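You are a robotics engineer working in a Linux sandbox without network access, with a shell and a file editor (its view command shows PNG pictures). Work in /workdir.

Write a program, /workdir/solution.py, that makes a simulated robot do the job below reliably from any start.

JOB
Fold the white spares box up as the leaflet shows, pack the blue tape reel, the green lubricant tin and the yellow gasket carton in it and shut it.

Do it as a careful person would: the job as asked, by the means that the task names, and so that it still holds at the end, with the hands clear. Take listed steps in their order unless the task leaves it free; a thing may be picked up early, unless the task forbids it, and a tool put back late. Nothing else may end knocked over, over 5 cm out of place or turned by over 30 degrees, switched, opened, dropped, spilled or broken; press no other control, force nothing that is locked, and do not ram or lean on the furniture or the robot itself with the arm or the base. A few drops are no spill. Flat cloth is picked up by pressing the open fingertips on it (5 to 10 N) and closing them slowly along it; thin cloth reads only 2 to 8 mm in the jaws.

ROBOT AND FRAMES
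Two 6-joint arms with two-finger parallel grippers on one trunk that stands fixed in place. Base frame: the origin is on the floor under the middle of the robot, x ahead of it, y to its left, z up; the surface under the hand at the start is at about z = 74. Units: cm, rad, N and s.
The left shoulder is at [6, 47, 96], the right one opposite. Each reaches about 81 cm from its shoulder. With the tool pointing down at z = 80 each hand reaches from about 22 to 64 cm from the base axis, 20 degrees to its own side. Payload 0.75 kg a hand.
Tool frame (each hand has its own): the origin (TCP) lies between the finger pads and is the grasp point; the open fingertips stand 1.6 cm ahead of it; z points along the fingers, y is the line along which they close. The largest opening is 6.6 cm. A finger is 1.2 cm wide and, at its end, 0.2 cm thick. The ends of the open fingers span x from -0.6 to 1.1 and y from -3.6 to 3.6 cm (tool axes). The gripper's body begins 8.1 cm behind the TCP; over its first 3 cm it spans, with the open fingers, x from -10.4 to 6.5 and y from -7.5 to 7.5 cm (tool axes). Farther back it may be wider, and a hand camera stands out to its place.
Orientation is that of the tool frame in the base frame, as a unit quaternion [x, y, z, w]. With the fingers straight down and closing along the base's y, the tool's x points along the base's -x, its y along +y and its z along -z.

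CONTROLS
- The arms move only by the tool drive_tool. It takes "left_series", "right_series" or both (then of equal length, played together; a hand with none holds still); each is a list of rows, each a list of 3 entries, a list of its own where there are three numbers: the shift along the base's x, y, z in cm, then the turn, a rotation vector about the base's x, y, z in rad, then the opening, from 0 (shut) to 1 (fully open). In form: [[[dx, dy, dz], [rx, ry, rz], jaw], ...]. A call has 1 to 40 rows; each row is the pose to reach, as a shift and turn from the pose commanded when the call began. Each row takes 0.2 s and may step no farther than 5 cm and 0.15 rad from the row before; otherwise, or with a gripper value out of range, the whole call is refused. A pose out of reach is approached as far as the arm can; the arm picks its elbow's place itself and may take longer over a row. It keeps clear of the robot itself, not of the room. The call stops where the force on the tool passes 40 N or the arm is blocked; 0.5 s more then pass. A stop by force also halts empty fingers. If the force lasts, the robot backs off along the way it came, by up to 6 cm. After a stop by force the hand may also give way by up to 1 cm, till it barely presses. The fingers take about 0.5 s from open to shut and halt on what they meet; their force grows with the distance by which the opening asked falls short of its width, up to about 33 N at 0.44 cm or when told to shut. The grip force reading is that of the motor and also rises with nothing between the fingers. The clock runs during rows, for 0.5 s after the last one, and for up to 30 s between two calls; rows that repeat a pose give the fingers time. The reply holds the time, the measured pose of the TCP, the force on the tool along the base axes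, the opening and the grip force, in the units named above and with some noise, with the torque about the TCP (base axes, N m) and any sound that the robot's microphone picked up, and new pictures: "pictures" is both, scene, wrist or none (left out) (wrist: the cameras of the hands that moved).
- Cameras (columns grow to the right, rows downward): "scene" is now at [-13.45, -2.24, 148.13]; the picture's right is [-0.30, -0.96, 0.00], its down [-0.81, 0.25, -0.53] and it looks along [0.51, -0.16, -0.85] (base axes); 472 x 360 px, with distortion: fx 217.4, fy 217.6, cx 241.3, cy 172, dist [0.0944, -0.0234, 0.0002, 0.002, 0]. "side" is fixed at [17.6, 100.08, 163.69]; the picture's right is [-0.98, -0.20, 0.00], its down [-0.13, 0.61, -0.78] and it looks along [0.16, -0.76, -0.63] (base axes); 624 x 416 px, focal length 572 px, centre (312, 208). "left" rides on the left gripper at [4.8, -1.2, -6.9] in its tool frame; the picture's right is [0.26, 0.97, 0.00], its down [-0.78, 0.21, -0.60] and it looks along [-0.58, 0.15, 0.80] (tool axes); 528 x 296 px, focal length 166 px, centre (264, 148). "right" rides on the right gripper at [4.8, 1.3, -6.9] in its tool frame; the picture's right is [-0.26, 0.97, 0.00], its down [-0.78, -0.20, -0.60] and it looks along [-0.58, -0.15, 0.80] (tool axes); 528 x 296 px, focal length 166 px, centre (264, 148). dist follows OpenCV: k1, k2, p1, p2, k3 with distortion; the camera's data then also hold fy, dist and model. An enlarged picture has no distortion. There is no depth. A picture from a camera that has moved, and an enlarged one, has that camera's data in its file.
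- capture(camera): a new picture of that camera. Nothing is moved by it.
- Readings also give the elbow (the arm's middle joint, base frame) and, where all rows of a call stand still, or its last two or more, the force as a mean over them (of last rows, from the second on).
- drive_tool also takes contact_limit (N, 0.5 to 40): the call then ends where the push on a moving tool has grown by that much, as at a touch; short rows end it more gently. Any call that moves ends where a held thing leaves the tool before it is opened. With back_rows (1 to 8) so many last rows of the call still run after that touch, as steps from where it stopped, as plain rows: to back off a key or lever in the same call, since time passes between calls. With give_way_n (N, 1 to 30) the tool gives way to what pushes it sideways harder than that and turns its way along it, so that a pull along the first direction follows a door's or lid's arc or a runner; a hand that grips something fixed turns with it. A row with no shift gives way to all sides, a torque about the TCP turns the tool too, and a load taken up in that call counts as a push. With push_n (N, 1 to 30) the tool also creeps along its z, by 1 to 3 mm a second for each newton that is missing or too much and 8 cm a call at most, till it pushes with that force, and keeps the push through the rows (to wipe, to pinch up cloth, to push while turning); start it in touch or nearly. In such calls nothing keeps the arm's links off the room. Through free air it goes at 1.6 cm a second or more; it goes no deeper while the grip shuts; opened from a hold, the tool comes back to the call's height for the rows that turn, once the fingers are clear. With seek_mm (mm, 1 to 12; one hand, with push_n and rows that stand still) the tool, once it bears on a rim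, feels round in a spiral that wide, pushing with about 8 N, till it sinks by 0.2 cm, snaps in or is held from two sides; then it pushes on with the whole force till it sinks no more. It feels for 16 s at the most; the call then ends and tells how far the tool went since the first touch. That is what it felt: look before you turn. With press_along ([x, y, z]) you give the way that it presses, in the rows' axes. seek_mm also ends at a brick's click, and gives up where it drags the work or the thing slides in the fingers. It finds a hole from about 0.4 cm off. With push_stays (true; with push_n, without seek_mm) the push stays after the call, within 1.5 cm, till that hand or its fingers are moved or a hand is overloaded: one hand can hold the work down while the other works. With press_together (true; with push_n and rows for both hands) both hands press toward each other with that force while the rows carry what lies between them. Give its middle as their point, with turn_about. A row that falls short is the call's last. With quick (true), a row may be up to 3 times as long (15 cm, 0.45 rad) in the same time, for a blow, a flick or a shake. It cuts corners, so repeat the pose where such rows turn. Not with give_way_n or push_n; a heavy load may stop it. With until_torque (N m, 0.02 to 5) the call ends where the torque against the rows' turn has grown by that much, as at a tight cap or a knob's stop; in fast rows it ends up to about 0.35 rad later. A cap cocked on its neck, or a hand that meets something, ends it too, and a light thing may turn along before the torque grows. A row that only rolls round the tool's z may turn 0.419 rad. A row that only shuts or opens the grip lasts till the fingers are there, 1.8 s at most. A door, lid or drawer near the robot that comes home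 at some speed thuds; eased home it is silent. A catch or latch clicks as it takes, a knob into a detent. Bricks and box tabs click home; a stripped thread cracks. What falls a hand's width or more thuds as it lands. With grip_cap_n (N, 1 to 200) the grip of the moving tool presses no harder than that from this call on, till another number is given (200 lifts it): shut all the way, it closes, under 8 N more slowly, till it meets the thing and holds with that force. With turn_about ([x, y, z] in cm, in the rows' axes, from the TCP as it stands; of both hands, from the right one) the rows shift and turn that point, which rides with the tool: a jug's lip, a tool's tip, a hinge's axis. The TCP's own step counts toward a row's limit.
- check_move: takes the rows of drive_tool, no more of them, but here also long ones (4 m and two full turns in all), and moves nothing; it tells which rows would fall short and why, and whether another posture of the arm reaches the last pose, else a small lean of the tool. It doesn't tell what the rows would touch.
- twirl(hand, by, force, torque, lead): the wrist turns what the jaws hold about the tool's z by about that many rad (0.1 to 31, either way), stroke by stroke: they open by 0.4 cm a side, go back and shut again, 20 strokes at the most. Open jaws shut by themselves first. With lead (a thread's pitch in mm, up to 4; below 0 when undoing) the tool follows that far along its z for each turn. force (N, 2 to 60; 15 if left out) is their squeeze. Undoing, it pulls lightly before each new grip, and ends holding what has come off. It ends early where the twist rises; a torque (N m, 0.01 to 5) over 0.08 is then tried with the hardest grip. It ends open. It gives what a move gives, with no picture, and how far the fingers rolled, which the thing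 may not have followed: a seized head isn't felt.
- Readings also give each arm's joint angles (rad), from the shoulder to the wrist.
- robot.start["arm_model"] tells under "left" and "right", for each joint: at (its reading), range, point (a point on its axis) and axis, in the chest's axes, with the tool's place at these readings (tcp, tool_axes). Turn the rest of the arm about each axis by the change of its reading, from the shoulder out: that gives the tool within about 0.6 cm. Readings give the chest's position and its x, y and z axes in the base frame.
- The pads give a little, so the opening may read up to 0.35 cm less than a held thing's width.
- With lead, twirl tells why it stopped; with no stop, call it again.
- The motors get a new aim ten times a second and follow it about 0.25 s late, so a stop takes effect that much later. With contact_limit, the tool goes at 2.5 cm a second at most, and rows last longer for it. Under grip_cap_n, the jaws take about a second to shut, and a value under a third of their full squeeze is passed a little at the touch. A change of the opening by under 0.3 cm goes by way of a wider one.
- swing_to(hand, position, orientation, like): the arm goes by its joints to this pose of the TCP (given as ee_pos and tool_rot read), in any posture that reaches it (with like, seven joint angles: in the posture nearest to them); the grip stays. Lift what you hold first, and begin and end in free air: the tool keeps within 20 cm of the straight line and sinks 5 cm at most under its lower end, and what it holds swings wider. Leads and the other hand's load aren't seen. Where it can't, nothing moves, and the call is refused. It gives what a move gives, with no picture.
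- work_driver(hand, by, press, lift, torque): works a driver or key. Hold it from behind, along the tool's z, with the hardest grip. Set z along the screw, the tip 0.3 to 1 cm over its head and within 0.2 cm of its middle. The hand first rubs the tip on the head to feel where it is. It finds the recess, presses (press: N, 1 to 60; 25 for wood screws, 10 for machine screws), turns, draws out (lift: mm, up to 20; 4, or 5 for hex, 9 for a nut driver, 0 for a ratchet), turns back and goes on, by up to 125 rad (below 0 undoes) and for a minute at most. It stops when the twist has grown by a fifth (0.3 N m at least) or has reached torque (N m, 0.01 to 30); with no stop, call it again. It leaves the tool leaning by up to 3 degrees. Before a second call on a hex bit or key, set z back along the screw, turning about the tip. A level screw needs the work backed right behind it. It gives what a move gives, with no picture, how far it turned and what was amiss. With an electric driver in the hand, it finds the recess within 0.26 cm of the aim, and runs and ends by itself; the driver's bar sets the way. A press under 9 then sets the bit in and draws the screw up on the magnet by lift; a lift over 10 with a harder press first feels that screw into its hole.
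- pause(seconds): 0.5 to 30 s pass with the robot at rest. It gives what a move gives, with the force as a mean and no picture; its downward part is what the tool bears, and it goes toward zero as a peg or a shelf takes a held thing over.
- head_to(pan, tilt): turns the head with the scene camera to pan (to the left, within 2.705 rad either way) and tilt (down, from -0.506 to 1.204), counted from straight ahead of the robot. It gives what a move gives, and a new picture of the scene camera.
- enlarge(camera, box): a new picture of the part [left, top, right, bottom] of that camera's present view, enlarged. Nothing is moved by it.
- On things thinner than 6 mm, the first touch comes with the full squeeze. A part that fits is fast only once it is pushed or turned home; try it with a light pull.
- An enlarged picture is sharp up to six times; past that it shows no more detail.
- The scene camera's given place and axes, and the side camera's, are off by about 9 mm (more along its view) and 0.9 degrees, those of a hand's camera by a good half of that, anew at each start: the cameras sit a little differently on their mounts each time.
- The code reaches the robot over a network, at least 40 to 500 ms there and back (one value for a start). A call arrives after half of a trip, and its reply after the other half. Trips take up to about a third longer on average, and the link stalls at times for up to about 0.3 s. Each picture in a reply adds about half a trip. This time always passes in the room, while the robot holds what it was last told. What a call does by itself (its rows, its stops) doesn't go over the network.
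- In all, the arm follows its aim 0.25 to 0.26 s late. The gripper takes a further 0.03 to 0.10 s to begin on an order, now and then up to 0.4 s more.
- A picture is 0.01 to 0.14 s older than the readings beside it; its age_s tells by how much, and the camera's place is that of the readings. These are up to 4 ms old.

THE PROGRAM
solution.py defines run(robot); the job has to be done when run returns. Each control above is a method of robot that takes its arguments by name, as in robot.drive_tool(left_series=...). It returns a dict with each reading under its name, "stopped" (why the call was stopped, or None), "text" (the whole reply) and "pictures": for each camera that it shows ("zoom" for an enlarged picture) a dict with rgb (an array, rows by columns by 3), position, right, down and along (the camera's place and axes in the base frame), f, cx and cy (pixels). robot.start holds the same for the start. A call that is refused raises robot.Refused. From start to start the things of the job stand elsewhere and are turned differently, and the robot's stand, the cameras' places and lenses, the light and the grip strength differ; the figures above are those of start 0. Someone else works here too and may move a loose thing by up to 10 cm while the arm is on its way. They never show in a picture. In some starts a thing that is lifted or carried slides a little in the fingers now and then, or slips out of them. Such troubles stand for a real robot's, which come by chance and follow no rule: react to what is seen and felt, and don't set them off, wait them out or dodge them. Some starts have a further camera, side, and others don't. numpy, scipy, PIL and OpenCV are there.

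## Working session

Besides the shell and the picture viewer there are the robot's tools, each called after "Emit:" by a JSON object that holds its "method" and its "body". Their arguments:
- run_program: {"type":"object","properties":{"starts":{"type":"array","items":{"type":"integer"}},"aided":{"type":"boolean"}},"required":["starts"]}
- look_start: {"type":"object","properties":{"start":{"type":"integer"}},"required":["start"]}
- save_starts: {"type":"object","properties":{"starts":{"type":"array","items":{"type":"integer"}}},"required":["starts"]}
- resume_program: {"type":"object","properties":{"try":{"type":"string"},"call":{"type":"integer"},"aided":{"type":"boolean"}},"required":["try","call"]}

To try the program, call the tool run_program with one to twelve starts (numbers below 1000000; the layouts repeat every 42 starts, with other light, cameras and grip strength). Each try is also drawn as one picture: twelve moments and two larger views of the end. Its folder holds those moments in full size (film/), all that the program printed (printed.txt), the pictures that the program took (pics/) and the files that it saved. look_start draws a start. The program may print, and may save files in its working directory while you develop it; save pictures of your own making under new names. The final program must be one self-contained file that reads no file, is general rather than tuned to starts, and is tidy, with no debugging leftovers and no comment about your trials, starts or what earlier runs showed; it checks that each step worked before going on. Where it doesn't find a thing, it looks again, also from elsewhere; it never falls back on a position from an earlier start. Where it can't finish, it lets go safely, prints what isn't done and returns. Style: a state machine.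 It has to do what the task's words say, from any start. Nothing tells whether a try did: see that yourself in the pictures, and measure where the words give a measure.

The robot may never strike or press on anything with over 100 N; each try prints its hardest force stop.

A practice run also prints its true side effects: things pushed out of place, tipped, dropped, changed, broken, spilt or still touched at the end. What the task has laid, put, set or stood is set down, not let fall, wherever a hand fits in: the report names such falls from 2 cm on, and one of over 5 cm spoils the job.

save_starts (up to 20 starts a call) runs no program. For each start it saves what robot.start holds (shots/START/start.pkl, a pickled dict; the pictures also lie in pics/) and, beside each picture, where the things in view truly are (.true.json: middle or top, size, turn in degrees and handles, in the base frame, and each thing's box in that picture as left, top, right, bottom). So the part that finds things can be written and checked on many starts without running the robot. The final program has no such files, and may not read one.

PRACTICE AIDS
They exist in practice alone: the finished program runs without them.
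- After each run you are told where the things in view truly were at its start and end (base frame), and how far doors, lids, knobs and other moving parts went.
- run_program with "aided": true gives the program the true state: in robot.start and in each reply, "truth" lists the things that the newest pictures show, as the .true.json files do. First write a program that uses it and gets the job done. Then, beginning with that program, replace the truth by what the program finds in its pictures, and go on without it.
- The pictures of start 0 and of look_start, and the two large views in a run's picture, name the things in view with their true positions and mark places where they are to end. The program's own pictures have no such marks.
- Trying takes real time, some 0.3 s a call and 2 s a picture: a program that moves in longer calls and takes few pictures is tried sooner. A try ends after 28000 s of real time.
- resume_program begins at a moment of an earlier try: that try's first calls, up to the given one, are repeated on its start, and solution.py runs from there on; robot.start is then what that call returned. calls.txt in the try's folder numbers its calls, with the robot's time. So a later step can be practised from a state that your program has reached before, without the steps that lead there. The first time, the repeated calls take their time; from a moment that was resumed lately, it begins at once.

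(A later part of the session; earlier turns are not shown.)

```bash
cd /workdir && cat src/work.py src/dbg.py
```

```text
# ---------------------------------------------------------------- working at the box
UP, U, V = np.eye(3)[[2, 0, 1]]
DOWN = axes(-UP, -U)
TOO_DEAR = 25.0


def straddle(out, tilt, side, sway=0, swing=0):
    """Tool axes with the finger on this side of the tool toward `out`, and higher than the other by the tilt.

    The hand sways about the line of the tips and swings about the upright (degrees)."""
    t, s, w = np.radians([tilt, sway, swing])
    y = out * np.cos(t) + UP * np.sin(t)
    z = turn(y * s) @ (out * np.sin(t) - UP * np.cos(t))
    return turn(UP * w) @ np.c_[np.cross(side * y, z), side * y, z]


def finger_at(point, R, finger, width=OPENING):
    """The pose in which the fingertip on this side is at the point."""
    return point - finger * width / 2 * R[:, 1], R


def back_off(pose, by):
    return pose[0] - by * pose[1][:, 2], pose[1]


def raised(pose, by):
    return pose[0] + by * UP, pose[1]


class Bench:
    """The robot together with what it knows of the box. Places are in the box frame unless named otherwise."""

    def __init__(self, robot):
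        self.robot = robot
        self.rig = Rig(robot)
        self.left, self.right = (self.rig.arms[h] for h in HANDS)
        self.box = self.cal = self.scene = None

    def rest(self, arm):
        return arm.posture(np.array([30, 42 if arm is self.left else -42, 102.0]), DOWN)

    def park(self, *arms):
        for arm in arms or (self.left, self.right):
            if np.abs(arm.goal - self.rest(arm)).max() > 0.15:
                self.travel(arm, self.rest(arm), OPENING)

    def enlarge(self, points, margin=10):
        px = self.scene.project(points)
        size = np.array(self.scene.rgb.shape[1::-1])
        low, high = np.clip(px.min(0) - margin, 0, size - 20), np.clip(px.max(0) + margin, 20, size)
        return self.robot.enlarge(camera='scene', box=[int(v) for v in (*low, *high)])['pictures']['zoom']

    def calibrate(self):
        rig = self.rig
        self.park()
        self.scene = View(rig.take(self.robot.head_to(pan=0.25, tilt=0.95))['pictures']['scene'])
        self.box, score = find_blank(self.scene)
        outline = np.c_[SAMPLES[:, 1:3], np.zeros(len(SAMPLES))]
        self.cal = cal = Calibration(rig, self.box, self.enlarge(self.box.world(outline)))
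        cal.refine([0])
        for arm in rig.arms.values():
            mounts = []
            for q in cal.postures(arm, 5):
                rig.follow(arm, [q], step=3.5, hold=1, pictures='wrist')
                cal.add(arm, rig.reply['pictures'][arm.hand])
                if len(mounts) < 2:
                    pic = self.robot.enlarge(camera=arm.hand, box=[164, 60, 364, 172])['pictures']['zoom']
                    mount, share = camera_on_fingers(arm, pic)
                    if share > 0.85:
                        mounts.append(mount)
                        cal.fingers[arm.hand] = np.mean(mounts, 0)
                cal.refine([len(cal.shots) - 1])
            self.park(arm)
        print(cal.refine())

    # -- poses in the box frame
    def pose(self, tip, R=None):
        return self.box.world(tip), None if R is None else self.box.R @ R

    def tip(self, arm, finger=0):
        return self.box.local(arm.finger(finger))

    def other(self, arm):
        return self.right if arm is self.left else self.left

    def hand_cost(self, poses, card):
        """What it costs to have the hand's body in these poses, near the table, the stand or the card's points."""
        gaps = [min(clearance(*pose), block_gap(card, pose)) for pose in (self.pose(*pose) for pose in poses)]
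        return np.exp((1.0 - min(gaps)) / 0.35)

    def arm_cost(self, arm, poses):
        """How badly the arm would do with these poses, and its postures in them."""
        path = [arm.posture(*self.pose(*poses[0]))]
        for pose in poses[1:]:
            path.append(None if path[-1] is None else arm.solve(*self.pose(*pose), path[-1]))
        if path[-1] is None:
            return np.inf, None
        q = np.array(path)
        margins = np.abs(arm.limits - q[..., None]).min(2) / [0.05, 0.06, 0.1, 0.2, 0.1, 0.3]
        costs = (3 * np.exp(-margins).sum(1) + np.exp((0.65 - q[:, 2]) / 0.15) + np.exp((0.3 - np.abs(q[:, 4])) / 0.1)
                 + (q[:, 3] / 2) ** 2)
        return costs.max() + 0.5 * np.abs(np.diff(q[:, 3])).sum(), q

    def rank(self, options, card, count=1):
        """The cheapest of the options (cost, arm, poses, choice), each as (cost, arm, poses, choice, postures)."""
        options = sorted(((cost + self.hand_cost(poses, card), *rest, poses, choice) for cost, *rest, poses, choice in options),
                         key=lambda o: o[0])
        best = []
        for cost, arm, poses, choice in options:
            if cost > (best[-1][0] if len(best) == count else TOO_DEAR):
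                break
            more, path = self.arm_cost(arm, poses)
            if cost + more < TOO_DEAR:
                best = sorted(best + [(cost + more, arm, poses, choice, path)], key=lambda o: o[0])[:count]
        return best

    def arm_gap(self, arm, q, width, other_q, other_width):
        """How far two arms in these postures stay apart."""
        a, b = arm.forward(q), self.other(arm).forward(other_q)
        forearms = [np.linspace(m[2][2], m[2][4], 9) for m in (a, b)]
        return min(hand_gap(a[:2], width, b[:2], other_width), block_gap(forearms[0], b[:2]) - 4, block_gap(forearms[1], a[:2]) - 4,
                   np.linalg.norm(forearms[0][:, None] - forearms[1], axis=2).min() - 8)

    def room(self, arm, q, width, card):
        """How far the arm in this posture stays from everything."""
        other, pose = self.other(arm), arm.forward(q)[:2]
        return min(clearance(*pose), block_gap(card, pose, np.vstack([BLOCKS, finger_blocks(width)])), pose[0][2] - TABLE - 2.5,
                   self.arm_gap(arm, q, width, other.q, other.width))

    def travel(self, arm, q, width=None):
        """Goes by the joints to a posture in free air, by way of higher ones if need be."""
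        width = arm.jaw * OPENING if width is None else width
        card = self.box.outline() if self.box else np.zeros((1, 3))
        wide = max(width, arm.width)

        def lifted(posture, by):
            return posture - by * np.array([0, 0.02, 0, 0, 0, 0])

        ways = [[q]] + [[lifted(arm.goal, by), lifted(q, by), q] for by in (5, 10, 18)]
        ways += [[lifted(arm.goal, by), self.rest(arm), lifted(q, by), q] for by in (0, 10)]
        needed = min(1.5, self.room(arm, q, wide, card) - 0.3, self.room(arm, arm.goal, wide, card) - 0.3)
        best = (-np.inf, None)
        for way in ways:
            stops = [arm.goal] + way
            room = min(self.room(arm, p, wide, card) for a, b in zip(stops, stops[1:])
                       for p in np.linspace(a, b, int(np.abs(b - a).max() / 0.1) + 2))
            best = max(best, (room, way), key=lambda b: b[0])
            if room >= needed:
                break
        if len(best[1]) > 1: print('   travel via', len(best[1]), round(best[0], 1), round(needed, 1))
        stopped = self.rig.follow(arm, best[1], step=3.5, width=width, push=np.zeros(3), hold=1)
        self.rig.anchor(arm)
        if stopped:
            raise Failed(f'the {arm.hand} hand met something on its way')

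    def go(self, arm, *poses, **options):
        return self.rig.move(arm, *[self.pose(*pose) for pose in poses], **options)

    def trace(self, arm, poses, widths=None, pushes=None, **options):
        """Goes through poses that lie close together, each with its opening and push."""
        path = [arm.goal]
        for pose in poses:
            path.append(self.rig.line(arm, [self.pose(*pose)], path[-1])[-1])
        return self.rig.follow(arm, path[1:], width=widths, push=None if pushes is None else pushes @ self.box.R.T, **options)

    def bear(self, arm, force, finger=0, **options):
        return self.rig.bear(arm, self.box.R @ np.array(force, float), finger, **options)

    def leave(self, arm, by=6.0):
        """Draws the hand back along its fingers and up."""
        self.rig.anchor(arm)
        self.rig.move(arm, (arm.tip + 0.5 * UP - 0.5 * arm.R[:, 2], None), (arm.tip + by * (0.6 * UP - 0.7 * arm.R[:, 2]), None),
                      step=2, push=np.zeros(3))


import pickle, os
np.set_printoptions(precision=2,suppress=True,linewidth=200)
def save(o,n): pickle.dump(o,open(n+'.pkl','wb'))
def truth(r):
    t=r.get('truth') or []
    return {x['name']:x for x in (t['things'] if isinstance(t,dict) else t)}
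class Dev(Job):
    shown={}; watch=()
    def setup(s):
        key='/workdir/cache/'+'_'.join(str(v) for v in s.robot.start['right_ee_pos'])+'.pkl'
        s.cams=dict(s.robot.start['pictures']); s.T={}; s.now={}
        if not os.path.exists(key):
            s.calibrate()
            pickle.dump(([(a.offsets,a.mount) for a in (s.left,s.right)],s.cal.scene,s.box.origin,s.box.yaw,s.cal.fingers),open(key,'wb'))
        else:
            A,sc,o,yaw,fi=pickle.load(open(key,'rb'))
            for a,(off,m) in zip((s.left,s.right),A): a.offsets,a.mount=off,m; a.read(s.robot.start); a.restart()
            s.scene=View(s.rig.take(s.robot.head_to(pan=0.25,tilt=0.95))['pictures']['scene'])
            s.box=Box(o,yaw); s.cal=Calibration(s.rig,s.box,None); s.cal.scene=sc; s.cal.fingers=fi
        s.off=s.box.origin-np.r_[truth(s.robot.start)['white spares box']['centre'][:2],s.box.origin[2]] if truth(s.robot.start) else 0
        print('box',s.off,s.box.origin,np.degrees(s.box.yaw).round(1))
    def log(s,a,m=''):
        print(m,a.hand[0],*([s.tip(a,-1),s.tip(a,1)] if a.width>0.7 else [s.tip(a)]),'goal',s.box.local(a.forward(a.goal)[0]),'F',(s.box.R.T@a.force).round(0),'w',a.width,'ff',s.rig.reply[a.hand+'_finger_force'])
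    def see(s,at=(0,0,2),rad=16,cam='side'):
        v=View(s.cams[cam]) if cam=='side' else s.scene
        P=s.box.world(at); q=v.project(P); w=v.f[0]*rad/((P-v.eye)@v.R[:,2]); H,W=v.rgb.shape[:2]; h=w*H/W
        x=np.clip(q[0],w,W-w); y=np.clip(q[1],h,H-h)
        r=s.robot.enlarge(camera=cam,box=[int(x-w),int(y-h),int(x+w),int(y+h)]); s.tell(r); return r
    def tell(s,r):
        T=truth(r); s.T.update(T); b=T.get('white spares box')
        now={SHORT[n[17:]]:t['now'] for n,t in T.items() if 'now' in t and 'spares' in n}; s.now.update(now)
        if T: print('   see',b and (b['centre'],b['yaw'],b['tilt']),' '.join(f'{k} {now[k]:.0f}' for k in HINGES if k in now and abs(now[k])>0.6 and (k in s.watch or abs(now[k]-s.shown.get(k,0))>1.5)))
        s.shown.update({k:v for k,v in now.items() if abs(v-s.shown.get(k,0))>1.5})
    def peek(s,at=(0,0,2),rad=17):
        s.see(at,rad,'side' if 'side' in s.cams else 'scene')
    def look(s,*a,**k):
        P=s.box.world([[u,v,w] for u in(-14,14) for v in (-16,25) for w in (0,5)])
        px=s.scene.project(P); size=np.array(s.scene.rgb.shape[1::-1]); lo,hi=np.clip(px.min(0)-5,0,size-20),np.clip(px.max(0)+5,20,size)
        r=s.robot.enlarge(camera='scene',box=[int(v) for v in (*lo,*hi)]); s.tell(r); T=truth(r)
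        save((s.box.origin,s.box.R,s.box.angles,s.cal.scene,r['pictures']['zoom'],T,[(a.q,a.width,a.offsets) for a in (s.left,s.right)]),f'look{s.robot.n:03d}')
        t=T['white spares box']; s.box.angles.update(s.now); fr=panel_frames(s.box.angles)
        ax=[np.arctan2(x['axis'][1],x['axis'][0])-np.arctan2(*PANELS[SHORT[n[17:]]][2][::-1]) for n,x in T.items() if 'now' in x and 'spares' in n and SHORT[n[17:]] in('back','front','sideL','sideR','lid','flap')]
        yaw=np.angle(np.mean(np.exp(1j*np.array(ax)))) if ax else np.radians(t['yaw'])
        s.box.origin=np.r_[t['centre'][:2],s.box.origin[2]]+s.off; s.box.R=turn([0,0,yaw])
SHORT={'back wall':'back','left back ear':'earBL','right back ear':'earBR','left front ear':'earFL','right front ear':'earFR','left side':'sideL','right side':'sideR','lid':'lid','left lid wing':'wingL','right lid wing':'wingR','front wall':'front','wall top':'top','inner wall':'inner','lid flap':'flap'}
class Tap:
    def __init__(s,robot,n=0): s.r=robot; s.n=n; s.start=robot.start; s.Refused=robot.Refused
    def __getattr__(s,k):
        f=getattr(s.r,k)
        def g(**a):
            s.n+=1; r=f(**a)
            for l in r.get('text','').split('\n'):
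                if any(w in l for w in ('sound','hear','click','thud')): print('   SOUND',s.n,l[:200])
            if r.get('stopped'): print('   STOP',s.n,r['stopped'][:110])
            return r
        return g
def register():
    import sys,types
    m=sys.modules['sol']=types.ModuleType('sol')
    for k,v in list(globals().items()):
        if isinstance(v,type) and v.__module__ in (__name__,'sol'): v.__module__='sol'; setattr(m,k,v)
def mark(b,name):
    t=b.robot; b.robot=b.rig.robot=None
    pickle.dump((b,t.n),open(f'/workdir/cache/ck_{name}.pkl','wb')); b.robot=b.rig.robot=t; print('== mark',name,'call',t.n)
def begin(robot,name=None,cls=None):
    register()
    if name is None:
        b=(cls or Dev)(Tap(robot)); b.setup(); return b
    b,n=pickle.load(open(f'/workdir/cache/ck_{name}.pkl','rb')); b.robot=b.rig.robot=Tap(robot,n); b.rig.take(robot.start); return b
```

```bash
cd /workdir && cat src/vision.py src/find.py src/calib.py
```

```text
# ---------------------------------------------------------------- the card model
# Box frame: origin on the table under the middle of the base, u to the right, v toward the lid, w up.
CARD = 0.28


def mirror(points):
    return [(-u, v) for u, v in points][::-1]


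def both(points):
    return points + mirror(points)


_SIDE = [(9.15, -5.57), (13.52, -5.57), (13.52, 5.57), (9.15, 5.57)]
_EAR_B = [(9.42, 5.57), (13.37, 5.57), (13.37, 8.55), (12.32, 10.56), (9.42, 10.56)]
_EAR_F = [(9.42, -5.57), (9.42, -11.09), (12.32, -11.09), (13.37, -9.1), (13.37, -5.57)]
_WING = [(8.7, 10.8), (9.3, 10.9), (10.0, 11.3), (11.0, 12.45), (12.25, 14.6), (12.25, 18.92), (8.7, 20.27)]
# name: (parent, a point of the crease, its axis, outline)
PANELS = {
    'base': (None, (0, 0), (1, 0), both([(9.15, -5.91), (9.15, 5.91)])),
    'sideR': ('base', (9.15, 0), (0, -1), _SIDE),
    'sideL': ('base', (-9.15, 0), (0, 1), mirror(_SIDE)),
    'earBR': ('sideR', (11, 5.57), (1, 0), _EAR_B),
    'earBL': ('sideL', (-11, 5.57), (1, 0), mirror(_EAR_B)),
    'earFR': ('sideR', (11, -5.57), (-1, 0), _EAR_F),
    'earFL': ('sideL', (-11, -5.57), (-1, 0), mirror(_EAR_F)),
    'front': ('base', (0, -5.91), (-1, 0), both([(9.3, -10.22), (9.3, -5.91)])),
    'top': ('front', (0, -10.22), (-1, 0), both([(8.9, -10.88), (8.9, -10.22)])),
    'inner': ('top', (0, -10.88), (-1, 0), both([(8.7, -14.92), (8.9, -10.88)])),
    'back': ('base', (0, 5.91), (1, 0), both([(9.15, 5.91), (9.15, 10.22)])),
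    'lid': ('back', (0, 10.22), (1, 0), both([(8.8, 10.22), (8.8, 21.0)])),
    'wingR': ('lid', (8.7, 15), (0, -1), _WING),
    'wingL': ('lid', (-8.7, 15), (0, 1), mirror(_WING)),
    'flap': ('lid', (0, 21.0), (1, 0), both([(8.2, 21.0), (7.1, 24.45)])),
}
NAMES = list(PANELS)
HINGES = NAMES[1:]


def lineage(name):
    return [] if name == 'base' else lineage(PANELS[name][0]) + [name]


def panel_frames(angles):
    """For each panel the turn and shift that carry its flat points to the folded box (angles in degrees)."""
    frames = {'base': (np.eye(3), np.zeros(3))}
    for name in HINGES:
        parent, point, axis, _ = PANELS[name]
        R0, t0 = frames[parent]
        pivot = np.array([*point, CARD / 2])
        R = turn(np.array([*axis, 0.0]) * np.radians(angles.get(name, 0.0)))
        frames[name] = (R0 @ R, t0 + R0 @ (pivot - R @ pivot))
    return frames


def folded(angles, name, u, v, w=CARD / 2):
    R, t = panel_frames(angles)[name]
    return R @ np.array([u, v, w]) + t


def _outline_samples(spacing=0.5):
    rows = []
    for k, name in enumerate(NAMES):
        poly = np.array(PANELS[name][3], float)
        for a, b in zip(poly, np.roll(poly, -1, 0)):
            length = np.linalg.norm(b - a)
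            n = int(length / spacing)
            for s in (np.arange(n) + 0.5) / max(n, 1):
                p, d = a + s * (b - a), (b - a) / length
                if name == 'inner' and p[1] < -14.9 and 3.1 < abs(p[0]) < 6.9:
                    if not 3.7 < abs(p[0]) < 6.3:
                        continue
                    p = p - [0, 0.33]
                rows.append([k, *p, *d])
    return np.array(rows)


def _half_planes(name):
    poly = cv2.convexHull(np.array(PANELS[name][3], np.float32))[:, 0].astype(float)
    d = np.roll(poly, -1, 0) - poly
    normal = np.c_[d[:, 1], -d[:, 0]] / np.linalg.norm(d, axis=1)[:, None]
    return normal, np.sum(normal * poly, 1)


SAMPLES = _outline_samples()
HALF_PLANES = [_half_planes(name) for name in NAMES]
MOVED_BY = np.array([[h in lineage(name) for h in HINGES] for name in NAMES])


def ray_hits(frames, eye, points):
    """Per point and panel, where the ray from the eye meets it (1 is at the point); inf where it misses."""
    out = np.full((len(points), len(NAMES)), np.inf)
    for k, name in enumerate(NAMES):
        R, t = frames[name]
        e, d = R.T @ (eye - t), (points - eye) @ R
        s = (CARD / 2 - e[2]) / np.where(np.abs(d[:, 2]) < 1e-9, 1e-9, d[:, 2])
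        normal, offset = HALF_PLANES[k]
        inside = np.all((e[:2] + s[:, None] * d[:, :2]) @ normal.T < offset + 0.05, 1) & (s > 0)
        out[inside, k] = s[inside]
    return out


# ---------------------------------------------------------------- cameras
class View:
    """A picture with its camera. A fit may move the camera about `pivot`, as far as `slack` (cm, rad) allows."""

    def __init__(self, pic, slack=(1e-3, 1e-5), pivot=None):
        self.rgb = np.asarray(pic['rgb'])
        self.R = Rot.from_matrix(np.c_[pic['right'], pic['down'], pic['along']]).as_matrix()
        self.eye = np.array(pic['position'], float)
        self.f = np.array([pic['f'], pic.get('fy', pic['f'])])
        self.c = np.array([pic['cx'], pic['cy']]) - 0.5
        self.dist = pic.get('dist')
        self.slack = slack
        self.pivot = self.eye.copy() if pivot is None else np.array(pivot, float)
        self.twist = np.zeros(6)
        log = np.log(self.rgb.astype(np.float32) + 6)
        self.light = cv2.GaussianBlur((log[..., 1] + log[..., 2]) / 2, (0, 0), 0.7)
        self.brown = cv2.GaussianBlur(log[..., 0] - log[..., 2], (0, 0), 1.0)
        self.white = np.percentile(self.light[::2, ::2], 97)
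        self.tint = np.median(self.brown[self.light > self.white - 0.35])
        robot = ((self.light < self.white - 1.0) & (self.brown < self.tint + 0.2)).astype(np.uint8)
        robot = cv2.morphologyEx(robot, cv2.MORPH_OPEN, np.ones((7, 7), np.uint8))
        self.hidden = cv2.dilate(robot, np.ones((5, 5), np.uint8)).astype(np.float32)

    def pose(self):
        R = turn(self.twist[3:])
        return R @ self.R, self.pivot + self.twist[:3] + R @ (self.eye - self.pivot)

    def project(self, points):
        R, eye = self.pose()
        d = (np.asarray(points, float) - eye) @ R
        z = np.maximum(d[..., 2], 1e-3)
        x, y = d[..., 0] / z, d[..., 1] / z
        if self.dist is not None:
            k1, k2, p1, p2, k3 = self.dist
            r = np.minimum(x * x + y * y, 3.0)
            g = 1 + r * (k1 + r * (k2 + r * k3))
            x, y = x * g + 2 * p1 * x * y + p2 * (r + 2 * x * x), y * g + p1 * (r + 2 * y * y) + 2 * p2 * x * y
        return np.stack([x, y], -1) * self.f + self.c

    def sample(self, image, px):
        px = px.astype(np.float32)
        return cv2.remap(image, px[..., 0], px[..., 1], cv2.INTER_LINEAR, borderMode=cv2.BORDER_REPLICATE)

    def inside(self, px, margin=2):
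        h, w = self.rgb.shape[:2]
        return (px[..., 0] > margin) & (px[..., 0] < w - 1 - margin) & (px[..., 1] > margin) & (px[..., 1] < h - 1 - margin)


class Box:
    """Where the box is (R, origin) and how far each crease is folded (degrees)."""

    def __init__(self, origin, yaw, angles=None):
        self.origin = np.array(origin, float)
        self.R = turn([0, 0, yaw])
        self.angles = {h: 0.0 for h in HINGES}
        self.angles.update(angles or {})

    def copy(self):
        other = Box(self.origin, 0, self.angles)
        other.R = self.R.copy()
        return other

    @property
    def yaw(self):
        return np.arctan2(self.R[1, 0], self.R[0, 0])

    def world(self, p):
        return np.asarray(p, float) @ self.R.T + self.origin

    def local(self, p):
        return (np.asarray(p, float) - self.origin) @ self.R

    def outline(self, **angles):
        """Points along all edges and creases, in the base frame."""
        frames = panel_frames({**self.angles, **angles})
        points = SAMPLES[::2]
        R, t = (np.array([frames[n][i] for n in NAMES])[points[:, 0].astype(int)] for i in (0, 1))
        return self.world(np.einsum('nij,nj->ni', R, np.c_[points[:, 1:3], np.full(len(points), CARD / 2)]) + t)


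def visible_edges(box, view):
    """The outline points that the view shows: panel, place, pixel, outward pixel normal, and whether table lies beyond."""
    frames = panel_frames(box.angles)
    eye = box.local(view.pose()[1])
    k = SAMPLES[:, 0].astype(int)
    R = np.array([frames[n][0] for n in NAMES])[k]
    t = np.array([frames[n][1] for n in NAMES])[k]
    mid = np.einsum('nij,nj->ni', R, np.c_[SAMPLES[:, 1:3], np.full(len(k), CARD / 2)]) + t
    along = np.einsum('nij,nj->ni', R[:, :, :2], SAMPLES[:, 3:5])
    ray = eye - mid
    ray /= np.linalg.norm(ray, axis=1)[:, None]
    facing = np.sum(R[:, :, 2] * ray, 1)
    point = mid + R[:, :, 2] * (np.sign(facing) * CARD / 2)[:, None]
    out = np.cross(along, ray) * np.sign(facing)[:, None]
    out /= np.linalg.norm(out, axis=1)[:, None] + 1e-9
    rows = np.arange(len(k))
    span = np.linalg.norm(eye - mid, axis=1)
    hits = ray_hits(frames, eye, mid - 0.1 * out)
    hits[rows, k] = np.inf
    seen = (hits.min(1) > 1 - 0.12 / span) & (np.abs(facing) > 0.15)
    beyond = (ray_hits(frames, eye, mid + 0.45 * out).min(1) - 1) * span
    near = (ray_hits(frames, eye, mid + 0.15 * out).min(1) - 1) * span
    table = np.isinf(beyond) & np.isinf(near)
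    seen &= table | (np.minimum(beyond, near) > 1.2)
    world = box.world(point)
    px = view.project(world)
    normal = view.project(box.world(point + 0.05 * out)) - px
    tangent = view.project(box.world(point + 0.05 * along)) - px
    tangent /= np.linalg.norm(tangent, axis=1)[:, None] + 1e-9
    normal -= tangent * np.sum(normal * tangent, 1)[:, None]
    normal /= np.linalg.norm(normal, axis=1)[:, None] + 1e-9
    seen &= view.inside(px) & ((world - view.pose()[1]) @ view.pose()[0][:, 2] > 2)
    seen &= view.sample(view.hidden, px[None])[0] < 0.5
    return k[seen], world[seen], px[seen], normal[seen], table[seen]


def edge_scores(view, px, normal, table, steps):
    """How much each step along the normal looks like the card's edge (0 to 1)."""
    pad = 4
    s = np.arange(steps[0] - pad, steps[-1] + pad + 1)
    line = px[:, None] + s[None, :, None] * normal[:, None]
    light, brown = view.sample(view.light, line), view.sample(view.brown, line)
    n = len(steps)

    def at(a, d):
        return a[:, pad + d:pad + d + n]

    drop = at(light, -1) - at(light, 1)
    wide = at(light, -3) - at(light, 3)
    browner = np.maximum(at(brown, 3), at(brown, 4)) - at(brown, -3)
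    on_table = np.clip(wide / 0.4, 0, 1) * np.clip((browner - 0.08) / 0.15, 0, 1) * np.clip(drop / 0.3, 0, 1)
    pale = np.minimum(at(light, -4), at(light, 4)) > view.white - 0.95
    on_card = 0.6 * np.clip((np.abs(drop) - 0.02) / 0.1, 0, 1) * pale * (np.abs(browner) < 0.25)
    strength = np.where(table[:, None], drop, np.abs(drop))
    left, right = np.roll(strength, 1, 1), np.roll(strength, -1, 1)
    peak = (strength >= left) & (strength > right)
    peak[:, [0, -1]] = False
    shift = np.clip(0.5 * (left - right) / np.minimum(left + right - 2 * strength, -1e-6), -0.5, 0.5)
    score = np.where(table[:, None], on_table, on_card) * peak * view.inside(line[:, pad:pad + n])
    return score, steps + shift


def fit(box, views, pose_slack=(1e-3, 1e-3, 1e-3, 1e-5, 1e-5, 1e-5), angle_slack=None, reach=1.5, rounds=14):
    """Moves the box, its creases and the cameras till the model's edges lie on those in the pictures.

    Returns the share of the edge points that found an edge, their number, and the covariance of the unknowns."""
    free = list(angle_slack or {})
    nb = 6 + len(free)
    sigma = np.concatenate([pose_slack, np.radians([angle_slack[h] for h in free])]
                           + [np.repeat(v.slack, 3) if len(v.slack) == 2 else v.slack for v in views])
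    x = np.concatenate([np.zeros(nb)] + [v.twist for v in views])
    columns = [HINGES.index(h) for h in free]
    for step in range(rounds):
        width = max(reach * 0.68 ** step, 0.03)
        H, g = np.diag(1 / sigma ** 2), -x / sigma ** 2
        frames = panel_frames(box.angles)
        found = total = 0
        for i, view in enumerate(views):
            k, world, px, normal, table = visible_edges(box, view)
            if len(k) == 0:
                continue
            grad = np.stack([np.sum((view.project(world + 0.01 * e) - px) * normal, 1) for e in np.eye(3)], 1) / 0.01
            spread = np.maximum(width * np.linalg.norm(grad, axis=1), 0.7)
            far = int(min(3 * spread.max(), 70)) + 2
            score, offset = edge_scores(view, px, normal, table, np.arange(-far, far + 1))
            like = score * np.exp(-0.5 * (offset / spread[:, None]) ** 2)
            mass = like.sum(1)
            residual = (like * offset).sum(1) / (mass + 1e-9)
            weight = mass / (mass + 0.15) / (spread ** 2 + 0.5) * 0.4
            J = np.zeros((len(k), len(x)))
            J[:, :3], J[:, 3:6] = grad, np.cross(world - box.origin, grad)
            for j, h in enumerate(free):
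                R, t = frames[h]
                pivot, axis = box.world(R @ [*PANELS[h][1], CARD / 2] + t), box.R @ R @ [*PANELS[h][2], 0]
                J[:, 6 + j] = np.cross(world - pivot, grad) @ axis * MOVED_BY[k, columns[j]]
            c = nb + 6 * i
            J[:, c:c + 3], J[:, c + 3:c + 6] = -grad, -np.cross(world - view.pivot - view.twist[:3], grad)
            H += J.T @ (J * weight[:, None])
            g += J.T @ (weight * residual)
            found += np.sum(mass > 0.2)
            total += len(k)
        d = np.linalg.solve(H, g)
        x += d
        box.origin = box.origin + d[:3]
        box.R = turn(d[3:6]) @ box.R
        for j, h in enumerate(free):
            box.angles[h] += np.degrees(d[6 + j])
        for i, view in enumerate(views):
            view.twist = x[nb + 6 * i:nb + 6 * i + 6].copy()
    return found / max(total, 1), found, np.linalg.inv(H)


# ---------------------------------------------------------------- finding the blank
MAP_X, MAP_Y, MAP_STEP = (5.0, 80.0), (-40.0, 65.0), 0.25


def map_points(height):
    x, y = np.meshgrid(np.arange(*MAP_X, MAP_STEP), np.arange(*MAP_Y, MAP_STEP), indexing='ij')
    return np.dstack([x, y, np.full_like(x, height)])


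def find_blank(view):
    """The flat blank, as the turn and place at which its outline best parts white from table brown."""
    px = view.project(map_points(TABLE + CARD))
    light, brown = view.sample(view.light, px), view.sample(view.brown, px)
    seen = view.inside(px)
    white_level = np.percentile(light[seen], 95)
    white = (light > white_level - 0.45) & seen
    table = (brown > np.median(brown[white]) + 0.25) & ~white & seen
    half = int(30 / MAP_STEP)
    white, table = (np.pad(m.astype(np.float32), half) for m in (white, table))
    best = (-np.inf,)
    for yaw in np.radians(np.arange(-180, 180, 4)):
        shape = np.zeros((2 * half + 1,) * 2, np.uint8)
        for _, _, _, outline in PANELS.values():
            corners = np.array(outline) @ turn([0, 0, yaw])[:2, :2].T / MAP_STEP + half
            cv2.fillPoly(shape, [np.round(corners[:, ::-1]).astype(np.int32)], 1)
        ring = (cv2.dilate(shape, np.ones((13, 13), np.uint8)) - shape).astype(np.float32)
        shape = shape.astype(np.float32)
        score = (cv2.matchTemplate(white, 0.3 * shape - ring, cv2.TM_CCORR)
                 + cv2.matchTemplate(table, ring - 1.5 * shape, cv2.TM_CCORR))
        i, j = np.unravel_index(np.argmax(score), score.shape)
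        if score[i, j] > best[0]:
            best = (score[i, j], MAP_X[0] + i * MAP_STEP, MAP_Y[0] + j * MAP_STEP, yaw)
    return Box([best[1], best[2], TABLE], best[3]), best[0] * MAP_STEP ** 2


# ---------------------------------------------------------------- clearance
# The hand's body as blocks (low and high corner), from the middle of the fingertips in tool axes.
BLOCKS = np.array([[[-2, -7.6, -12.5], [2, 7.6, -9.3]], [[2, -3, -16], [5, 3, -8.8]], [[5, -3, -16], [7.5, 3, -10]],
                   [[-10.4, -3, -16], [-2, 3, -11.5]], [[-12, -3, -17], [-10.4, 3, -13]], [[-3.5, -3.5, -24], [3.5, 3.5, -12.5]]])
STAND_EDGE, STAND_TOP = 19.5, 85.5


def block_points(blocks, spacing=2.5):
    grids = [np.meshgrid(*[np.linspace(a, b, int((b - a) / spacing) + 2) for a, b in zip(*block)]) for block in blocks]
    return np.vstack([np.reshape(grid, (3, -1)).T for grid in grids])


BODY = block_points(BLOCKS)


@cache
def finger_blocks(width):
    return np.array([[[-0.5 - 0.17 * d, min(inner, outer), -d], [0.5 + 0.17 * d, max(inner, outer), 3.1 - d]]
                     for d in (3.1, 6.2, 9.3) for side in (-1, 1)
                     for inner, outer in [(side * width / 2, side * (width / 2 + 0.2 + min(0.33 * d, 2.4)))]])


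def block_gap(points, pose, blocks=BLOCKS):
    """The least distance of the points from the blocks of a hand in this pose."""
    p = (points - pose[0]) @ pose[1]
    x, y, z = (np.maximum(blocks[:, :1, i] - p[:, i], p[:, i] - blocks[:, 1:, i]) for i in range(3))
    deepest = np.maximum(np.maximum(x, y), z).min()
    return deepest if deepest < 0 else np.sqrt((np.maximum(x, 0) ** 2 + np.maximum(y, 0) ** 2 + np.maximum(z, 0) ** 2).min())


@cache
def hand_shape(width):
    return np.vstack([BODY, block_points(finger_blocks(width), 9)]), np.vstack([BLOCKS, finger_blocks(width)])


def hand_gap(pose, width, other_pose, other_width):
    return min(block_gap(a[0] + hand_shape(wa)[0] @ a[1].T, b, hand_shape(wb)[1])
               for a, wa, b, wb in ((pose, width, other_pose, other_width), (other_pose, other_width, pose, width)))


def clearance(tip, R):
    """How far the hand's body stays from low things on the table and from the robot's own stand."""
    p = np.vstack([tip + BODY @ R.T, tip - R[:, 2] * np.array([[0], [4], [7]])])
    stand = np.maximum(p[:, 0] - STAND_EDGE, p[:, 2] - STAND_TOP)
    return min(p[:len(BODY), 2].min() - TABLE - 2.0, stand.min())


# ---------------------------------------------------------------- calibration
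def camera_on_fingers(arm, pic):
    """How far the hand camera sits from its given place, told by the open fingertips' outline, and how well that fits."""
    view = View(pic)
    tip, R = arm.forward(arm.q - arm.offsets)[:2]
    points, normals = [], []
    for side in (-1, 1):
        corners = np.array([(0.92, 0.9, -2), (0.5, 0.15, 0), (0.5, 0, 0), (-0.5, 0, 0), (-1.1, 0.14, -2)])
        corners = tip + ((corners + [0, OPENING / 2, 0]) * [1, side, 1]) @ R.T
        px = view.project(corners)
        for i in (0, 2, 3):
            normal = unit((px[i + 1] - px[i])[::-1] * [1, -1])
            normal *= np.sign(normal @ (px[i] - px.mean(0)))
            for s in np.linspace(0.1, 0.9, 7):
                points.append(corners[i] + s * (corners[i + 1] - corners[i]))
                normals.append(normal)
    points, normals = np.array(points), np.array(normals)
    best = np.zeros(3)
    for span, step, gap in ((2.1, 0.15, 6), (0.3, 0.05, 3), (0.08, 0.016, 1.2)):
        grid = best + np.stack(np.meshgrid(*[np.arange(-span, span + 1e-6, step)] * 3), -1).reshape(-1, 3)
        px = view.project(points - (grid @ R.T)[:, None])
        rise = view.sample(view.light, px + gap * normals) - view.sample(view.light, px - gap * normals)
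        score = np.tanh(rise / 0.8).mean(1)
        best = grid[np.argmax(score)]
    return best, np.mean(rise[np.argmax(score)] > 0.2)


class Calibration:
    """Joint offsets and camera mounts of both arms, from pictures of the blank while it lies still."""
    OFFSETS = np.array([0.03, 0.012, 0.012, 0.07, 0.02, 0.07])
    MOUNT = np.array([0.6, 0.6, 0.6, 0.005, 0.005, 0.005])
    SCENE = np.array([1.0, 1.0, 1.0, 0.016, 0.016, 0.016])
    NOISE = np.diag([0.08] * 3 + [0.003] * 3) ** 2

    def __init__(self, rig, box, scene_pic):
        self.rig, self.box = rig, box
        self.shots = [(None, scene_pic, None)]
        self.scene = np.zeros(6)
        self.fingers = {}

    def add(self, arm, pic):
        self.shots.append((arm, pic, arm.q - arm.offsets))

    def scene_view(self, pic, slack=(0.05, 0.0005)):
        view = View(pic, slack)
        view.R, view.eye = turn(self.scene[3:]) @ view.R, view.eye + self.scene[:3]
        view.pivot = view.eye.copy()
        return view

    def measure(self, shot, wide):
        """What one picture says about the unknowns: (J, information, its vector, share of edges found)."""
        arm, pic, q = shot
        J = np.zeros((6, 34))
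        if arm is None:
            view = self.scene_view(pic, (2.0, 0.03) if wide else (0.5, 0.01))
            J[:, 28:] = np.eye(6)
        else:
            view = arm.view(pic, q + arm.offsets, (2.0, 0.08) if wide else (0.5, 0.02))
            c = 4 + 12 * HANDS.index(arm.hand)
            J[:, c:c + 6] = arm.jacobian(q + arm.offsets)
            J[:, c + 6:c + 12] = np.kron(np.eye(2), arm.forward(q + arm.offsets)[1])
        J[:3, :3] = -np.eye(3)
        J[:, 3] = -np.r_[np.cross([0, 0, 1], view.pivot - self.box.origin), 0, 0, 1]
        share, count, cov = fit(self.box.copy(), [view], reach=2.5 if wide else 0.6, rounds=18 if wide else 11)
        H = np.linalg.inv(cov[6:, 6:])
        seen = H - np.diag(1 / np.repeat(view.slack, 3) ** 2)
        soften = np.linalg.inv(np.eye(6) + seen @ self.NOISE)
        return J, soften @ seen, soften @ H @ view.twist, share if count > 25 else 0

    def refine(self, wide=()):
        arms = [self.rig.arms[h] for h in HANDS]
        found = [self.measure(shot, i in wide) for i, shot in enumerate(self.shots)]
        now = np.concatenate([[0, 0, self.box.origin[2] - TABLE, 0]]
                             + [np.r_[a.offsets, a.mount] for a in arms] + [self.scene])
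        sigma = np.concatenate([[10, 10, 0.2, 1]] + [np.r_[self.OFFSETS, self.MOUNT]] * 2 + [self.SCENE])
        for hand, mount in self.fingers.items():
            c = 10 + 12 * HANDS.index(hand)
            now[c:c + 3] -= mount
            sigma[c:c + 3] = 0.05
        good = [f for f in found if f[3] > 0.6]
        trust = np.ones(len(good))
        for _ in range(6):
            H = np.diag(1 / sigma ** 2) + sum(k * J.T @ W @ J for k, (J, W, _, _) in zip(trust, good))
            d = np.linalg.solve(H, -now / sigma ** 2 + sum(k * J.T @ g for k, (J, _, g, _) in zip(trust, good)))
            misfit = [(g - W @ J @ d) @ np.linalg.pinv(W, 1e-9) @ (g - W @ J @ d) for J, W, g, _ in good]
            trust = 1 / (1 + np.array(misfit) / 25)
        self.box.origin += d[:3]
        self.box.R = turn([0, 0, d[3]]) @ self.box.R
        for i, arm in enumerate(arms):
            change = d[4 + 12 * i:10 + 12 * i]
            arm.offsets, arm.goal, arm.q = arm.offsets + change, arm.goal + change, arm.q + change
            arm.tip, arm.R = arm.forward(arm.q)[:2]
            arm.mount = arm.mount + d[10 + 12 * i:16 + 12 * i]
        self.scene = self.scene + d[28:]
        return [round(float(f[3]), 2) for f in found], np.round(misfit, 0)

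    def postures(self, arm, count):
        """Postures above the blank that see much of its outline and differ well from each other."""
        rng = np.random.default_rng(1)
        outline = self.box.world(np.c_[SAMPLES[:, 1:3], np.zeros(len(SAMPLES))])
        options = []
        for _ in range(1500):
            tip = np.r_[rng.uniform([30, -12], [50, 40]), TABLE + rng.uniform(7, 13)]
            a, b = rng.uniform(0, 2 * np.pi, 2)
            R = axes(lean(rng.uniform(0, 32), [np.cos(a), np.sin(a)]), [np.cos(b), np.sin(b), 0])
            d = (outline - tip) @ R - [4.8, 0, -8.5]
            depth = d @ [-0.6, 0, 0.8]
            share = np.mean((np.abs(d[:, 1]) < 1.3 * depth) & (np.abs(d @ [-0.8, 0, -0.6] + 0.25 * depth) < 0.5 * depth))
            if share < 0.55 or clearance(tip, R) < 5 or (tip + BODY @ R.T)[:, 0].max() > 58:
                continue
            q = arm.posture(tip, R)
            if q is not None and q[2] > 0.6 and 0.35 < q[4] < 1.8 and abs(q[3]) < 1.0 and -1.2 < q[5] < 2.4:
                J = np.c_[arm.jacobian(q), np.kron(np.eye(2), R)] * np.r_[self.OFFSETS, self.MOUNT]
                options.append((q, share * J.T @ np.linalg.inv(self.NOISE) @ J, share))
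            if len(options) >= 60:
                break
        if len(options) < count:
            raise Failed(f'the {arm.hand} hand cannot look at the blank')
        chosen = [max(options, key=lambda o: o[2])]
        while len(chosen) < count:
            H = np.eye(12) + sum(o[1] for o in chosen)
            chosen.append(max(options, key=lambda o: np.linalg.slogdet(H + o[1])[1]))
        return [o[0] for o in chosen]
```

```bash
cd /workdir && cat runs/048_start31/printed.txt | cut -c1-220 && cat tools/p.sh tools/zm.sh tools/feas.py tools/dev.py build.sh; ls cache
```

```text
   see ([32.8, 4.5, 74.1], 2.0, 0) sideR 87 sideL 78 earBR 86 earBL 74 earFR 84 earFL 82 front 22 top 9 inner 36
   pair roll the front wall right [7.8 2.3 4.6 2.1] [-1.5 -1.   0. ] hold [0.   3.4  0.43] [-0.12 -0.51 -0.85] 1.0
[-9.1  0.8] [-4.5  5.4] [-9.2  0.7] [-3. -4.  2.]   see ([32.7, 4.5, 74.1], 2.0, 0) front 22 top 9 inner 36
[-8.7  1.9] [-3.9  6.3] [-8.6  1.7] [ 1. -1. -7.]   see ([32.7, 4.5, 74.1], 2.0, 0) front 37 top 9 inner 36
[-7.7  2.9] [-3.4  7. ] [-8.1  2.4] [ 1. -5. -8.]   see ([32.7, 4.5, 74.2], 2.0, 1) front 47 top 9 inner 36
[-6.4  3.4] [-1.7  8.2] [-6.4  3.5] [-3. -7. -2.]   see ([32.7, 4.5, 74.1], 2.0, 0) earFR 89 earFL 89 front 88 top 9 inner 36
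[-8.1  2.2] [-3.1  7.4] [-7.8  2.7] [1. 1. 0.]   see ([32.7, 4.5, 74.1], 2.0, 0) front 57 top 9 inner 36
[-17.5   2. ] [-12.7   6.8] [-17.4   2.1] [ 4.  3. -3.]   see ([32.7, 4.5, 74.1], 2.0, 0) front 33 top 7 inner 32
[-11.4   6.4] [-11.6   6.3] [-14.3   3.1] [-3. -4.  3.]   see ([32.7, 4.5, 74.1], 2.0, 0) front 33 top 7 inner 32
[-9.4  6.4] [-9.3  6.4] [-12.    3.2] [-3. -5.  5.]   see ([32.7, 4.5, 74.1], 2.0, 0) front 48 top 9 inner 36
[-7.1  6.8] [-6.8  6.9] [-9.5  3.7] [-2. -5.  4.]   see ([32.7, 4.5, 74.1], 2.0, 0) front 65 top 11 inner 43
[-5.   6.3] [-5.   6.3] [-7.7  3.1] [-3. -4.  6.]   see ([32.7, 4.5, 74.1], 2.0, 0) front 75 top 15 inner 58
[-3.7  5.3] [-3.8  5.3] [-6.7  2.7] [-4. -5.  5.]   see ([32.7, 4.5, 74.1], 2.0, 0) front 84 top 19 inner 72
[-3.3  4.1] [-3.3  3.9] [-6.4  2.1] [-4. -4.  7.]   see ([32.7, 4.5, 74.1], 2.0, 0) sideL 82 earFL 92 front 91 top 21 inner 99
[-3.5  3. ] [-3.2  3.3] [-6.   2.1] [-5. -4.  9.]   see ([32.7, 4.5, 74.1], 2.0, 0) front 91 top 21 inner 108
   STOP 319 stopped in row 1 (right hand): the held thing left the tool; the commanded pose is now the measured one
[-3.5  3. ] [-3.2  3.2] [-6.   2.1] [-0.  0.  2.]   see ([32.7, 4.5, 74.1], 2.0, 0) front 91 top 21 inner 109
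[-4.2  2.1] [-3.6  2.6] [-6.  2.] [-2. -3.  9.]   see ([32.7, 4.5, 74.1], 2.0, 0) sideL 84 earFL 90 front 90 top 24 inner 118
 r [-1.38 -5.93  2.07] [-1.4  -3.96  2.53] goal [-1.5  -5.18  1.86] F [ 0. -3. 12.] w 2.03 ff 19.5
   see ([32.7, 4.5, 74.1], 2.0, 0) front 90 top 28 inner 123
 r [-1.44 -5.77  2.12] [-1.44 -4.22  2.48] goal [-1.39 -4.94  2.6 ] F [ 3.  0. -2.] w 1.59 ff 17.4
   see ([32.7, 4.6, 74.2], 2.0, 0) sideL 86 front 90 top 32 inner 126
 r [-1.45 -5.76  2.12] [-1.45 -4.26  2.47] goal [-1.44 -4.99  2.6 ] F [ 2.  2. -4.] w 1.54 ff 15.2
   see ([32.7, 4.6, 74.2], 2.0, 0) front 90 top 34 inner 126
 r [-1.49 -5.71  2.43] [-1.49 -4.27  2.77] goal [-1.45 -5.01  2.6 ] F [ 3.  4. -6.] w 1.48 ff 13.3
   see ([32.7, 4.6, 74.3], 2.0, 1) front 90 top 36 inner 126
 r [-1.45 -5.76  2.43] [-1.45 -4.45  2.74] goal [-1.49 -4.99  2.9 ] F [ 6.  7. -8.] w 1.35 ff 22.8
   see ([32.7, 4.6, 74.3], 2.0, 2) front 91 top 39 inner 126 back 2
   see ([32.4, 5.0, 75.8], 3.0, 10) front 91 top 57 inner 122
 r [-1.62 -5.97  2.11] [-1.62 -5.15  2.12] goal [-1.5  -5.58  1.  ] F [ -7. -12.  22.] w 0.82 ff 19.9
   see ([32.4, 4.5, 74.1], 3.0, 0) front 91 top 60 inner 120
   see ([32.5, 5.1, 74.2], 3.0, 0) sideL 88 front 53 top 30 inner 74
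   see ([32.5, 5.1, 74.2], 3.0, 0) front 52 top 30 inner 74
== mark front call 341
#!/bin/bash
d=${RUN:-$(ls -d /workdir/runs/* | sort -V | tail -1)}
sed -n "${1:-1},${2:-999}p" $d/printed.txt | sed 's/  */ /g; s/\[ /[/g; s/ \]/]/g' | cut -c1-${3:-170}
#!/bin/bash
# montage of zooms of latest run: cols scale [first last]
d=${RUN:-$(ls -d /workdir/runs/* | sort -V | tail -1)}
python3 /workdir/tools/mont.py /tmp/m.png $1 $2 $(ls $d/pics/*${PAT:-zoom}*.png | sed -n "${3:-1},${4:-99}p")
exec(open('/workdir/tools/dev.py').read())
import builtins
class Stop(Exception): pass
class Fake:
    start=ld('/workdir/shots/31/start.pkl')
class Probe(Job):
    def pair(s,*a):
        out=[]; global print
        print=lambda *x: out.append(x)
        try: Job.pair(s,*a)
        finally: print=builtins.print
        raise Stop(out[0][3][0],out[0][2][0])
    def only(s,r,what):
        r=Job.only(s,r,what); raise Stop(r[0],r[1].hand[0])
    def log(s,*a): pass
P=Probe(Fake())
def cost(f,x,y,yaw,**ang):
    P.box=Box([x,y,74.05],np.radians(yaw),ang)
    try: f(P)
    except Stop as e: return f'{e.args[0]:4.1f}{e.args[1]}'
    except Failed: return '  -  '
import pickle, os, time, glob, sys, json
for _f in ('head','vision','arm','find','calib','work','steps'):
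    if os.path.exists(f'/workdir/src/{_f}.py'): exec(open(f'/workdir/src/{_f}.py').read())
np.set_printoptions(precision=2,suppress=True,linewidth=200)
def draw(box,view,sc=1.5):
    im=cv2.resize(view.rgb,None,fx=sc,fy=sc,interpolation=cv2.INTER_CUBIC)
    k,w,px,n,t=visible_edges(box,view)
    for p,tt in zip(px,t): cv2.circle(im,tuple(np.round(((p+.5)*sc-.5)*8).astype(int)),9,(255,0,0) if tt else (0,90,255),-1,cv2.LINE_AA,3)
    return im
def sheet(ims,n,out='/tmp/m.png'):
    H=max(i.shape[0] for i in ims);W=max(i.shape[1] for i in ims)
    o=np.zeros((H*((len(ims)+n-1)//n),W*n,3),np.uint8)
    for i,m in enumerate(ims): o[(i//n)*H:(i//n)*H+m.shape[0],(i%n)*W:(i%n)*W+m.shape[1]]=m
    cv2.imwrite(out,o[...,::-1])
def ld(f): return pickle.load(open(f,'rb'))
def truth0(s):
    seen={}
    for f in glob.glob(f'/workdir/shots/{s}/pics/*.true.json'):
        for t in json.load(open(f))['things']: seen[t['name']]=t
    return seen
#!/bin/bash
# build.sh [experiment file]
cd /workdir
cat src/head.py src/vision.py src/arm.py src/find.py src/calib.py src/work.py src/steps.py > solution.py
if [ -n "$1" ]; then cat src/dbg.py "$@" >> solution.py; fi
python3 -c "import ast;ast.parse(open('/workdir/solution.py').read())"
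32.56_-13.54_99.67.pkl
35.35_-31.07_99.8.pkl
ck_a.pkl
ck_b.pkl
ck_cr.pkl
ck_earBL.pkl
ck_earBR.pkl
ck_earFL.pkl
ck_earFR.pkl
ck_ears.pkl
ck_front.pkl
ck_l2.pkl
ck_lf.pkl
ck_lf2.pkl
ck_lsideL.pkl
ck_lsideR.pkl
ck_sideL.pkl
ck_sideR.pkl
ck_sides.pkl
ck_y0.pkl
```

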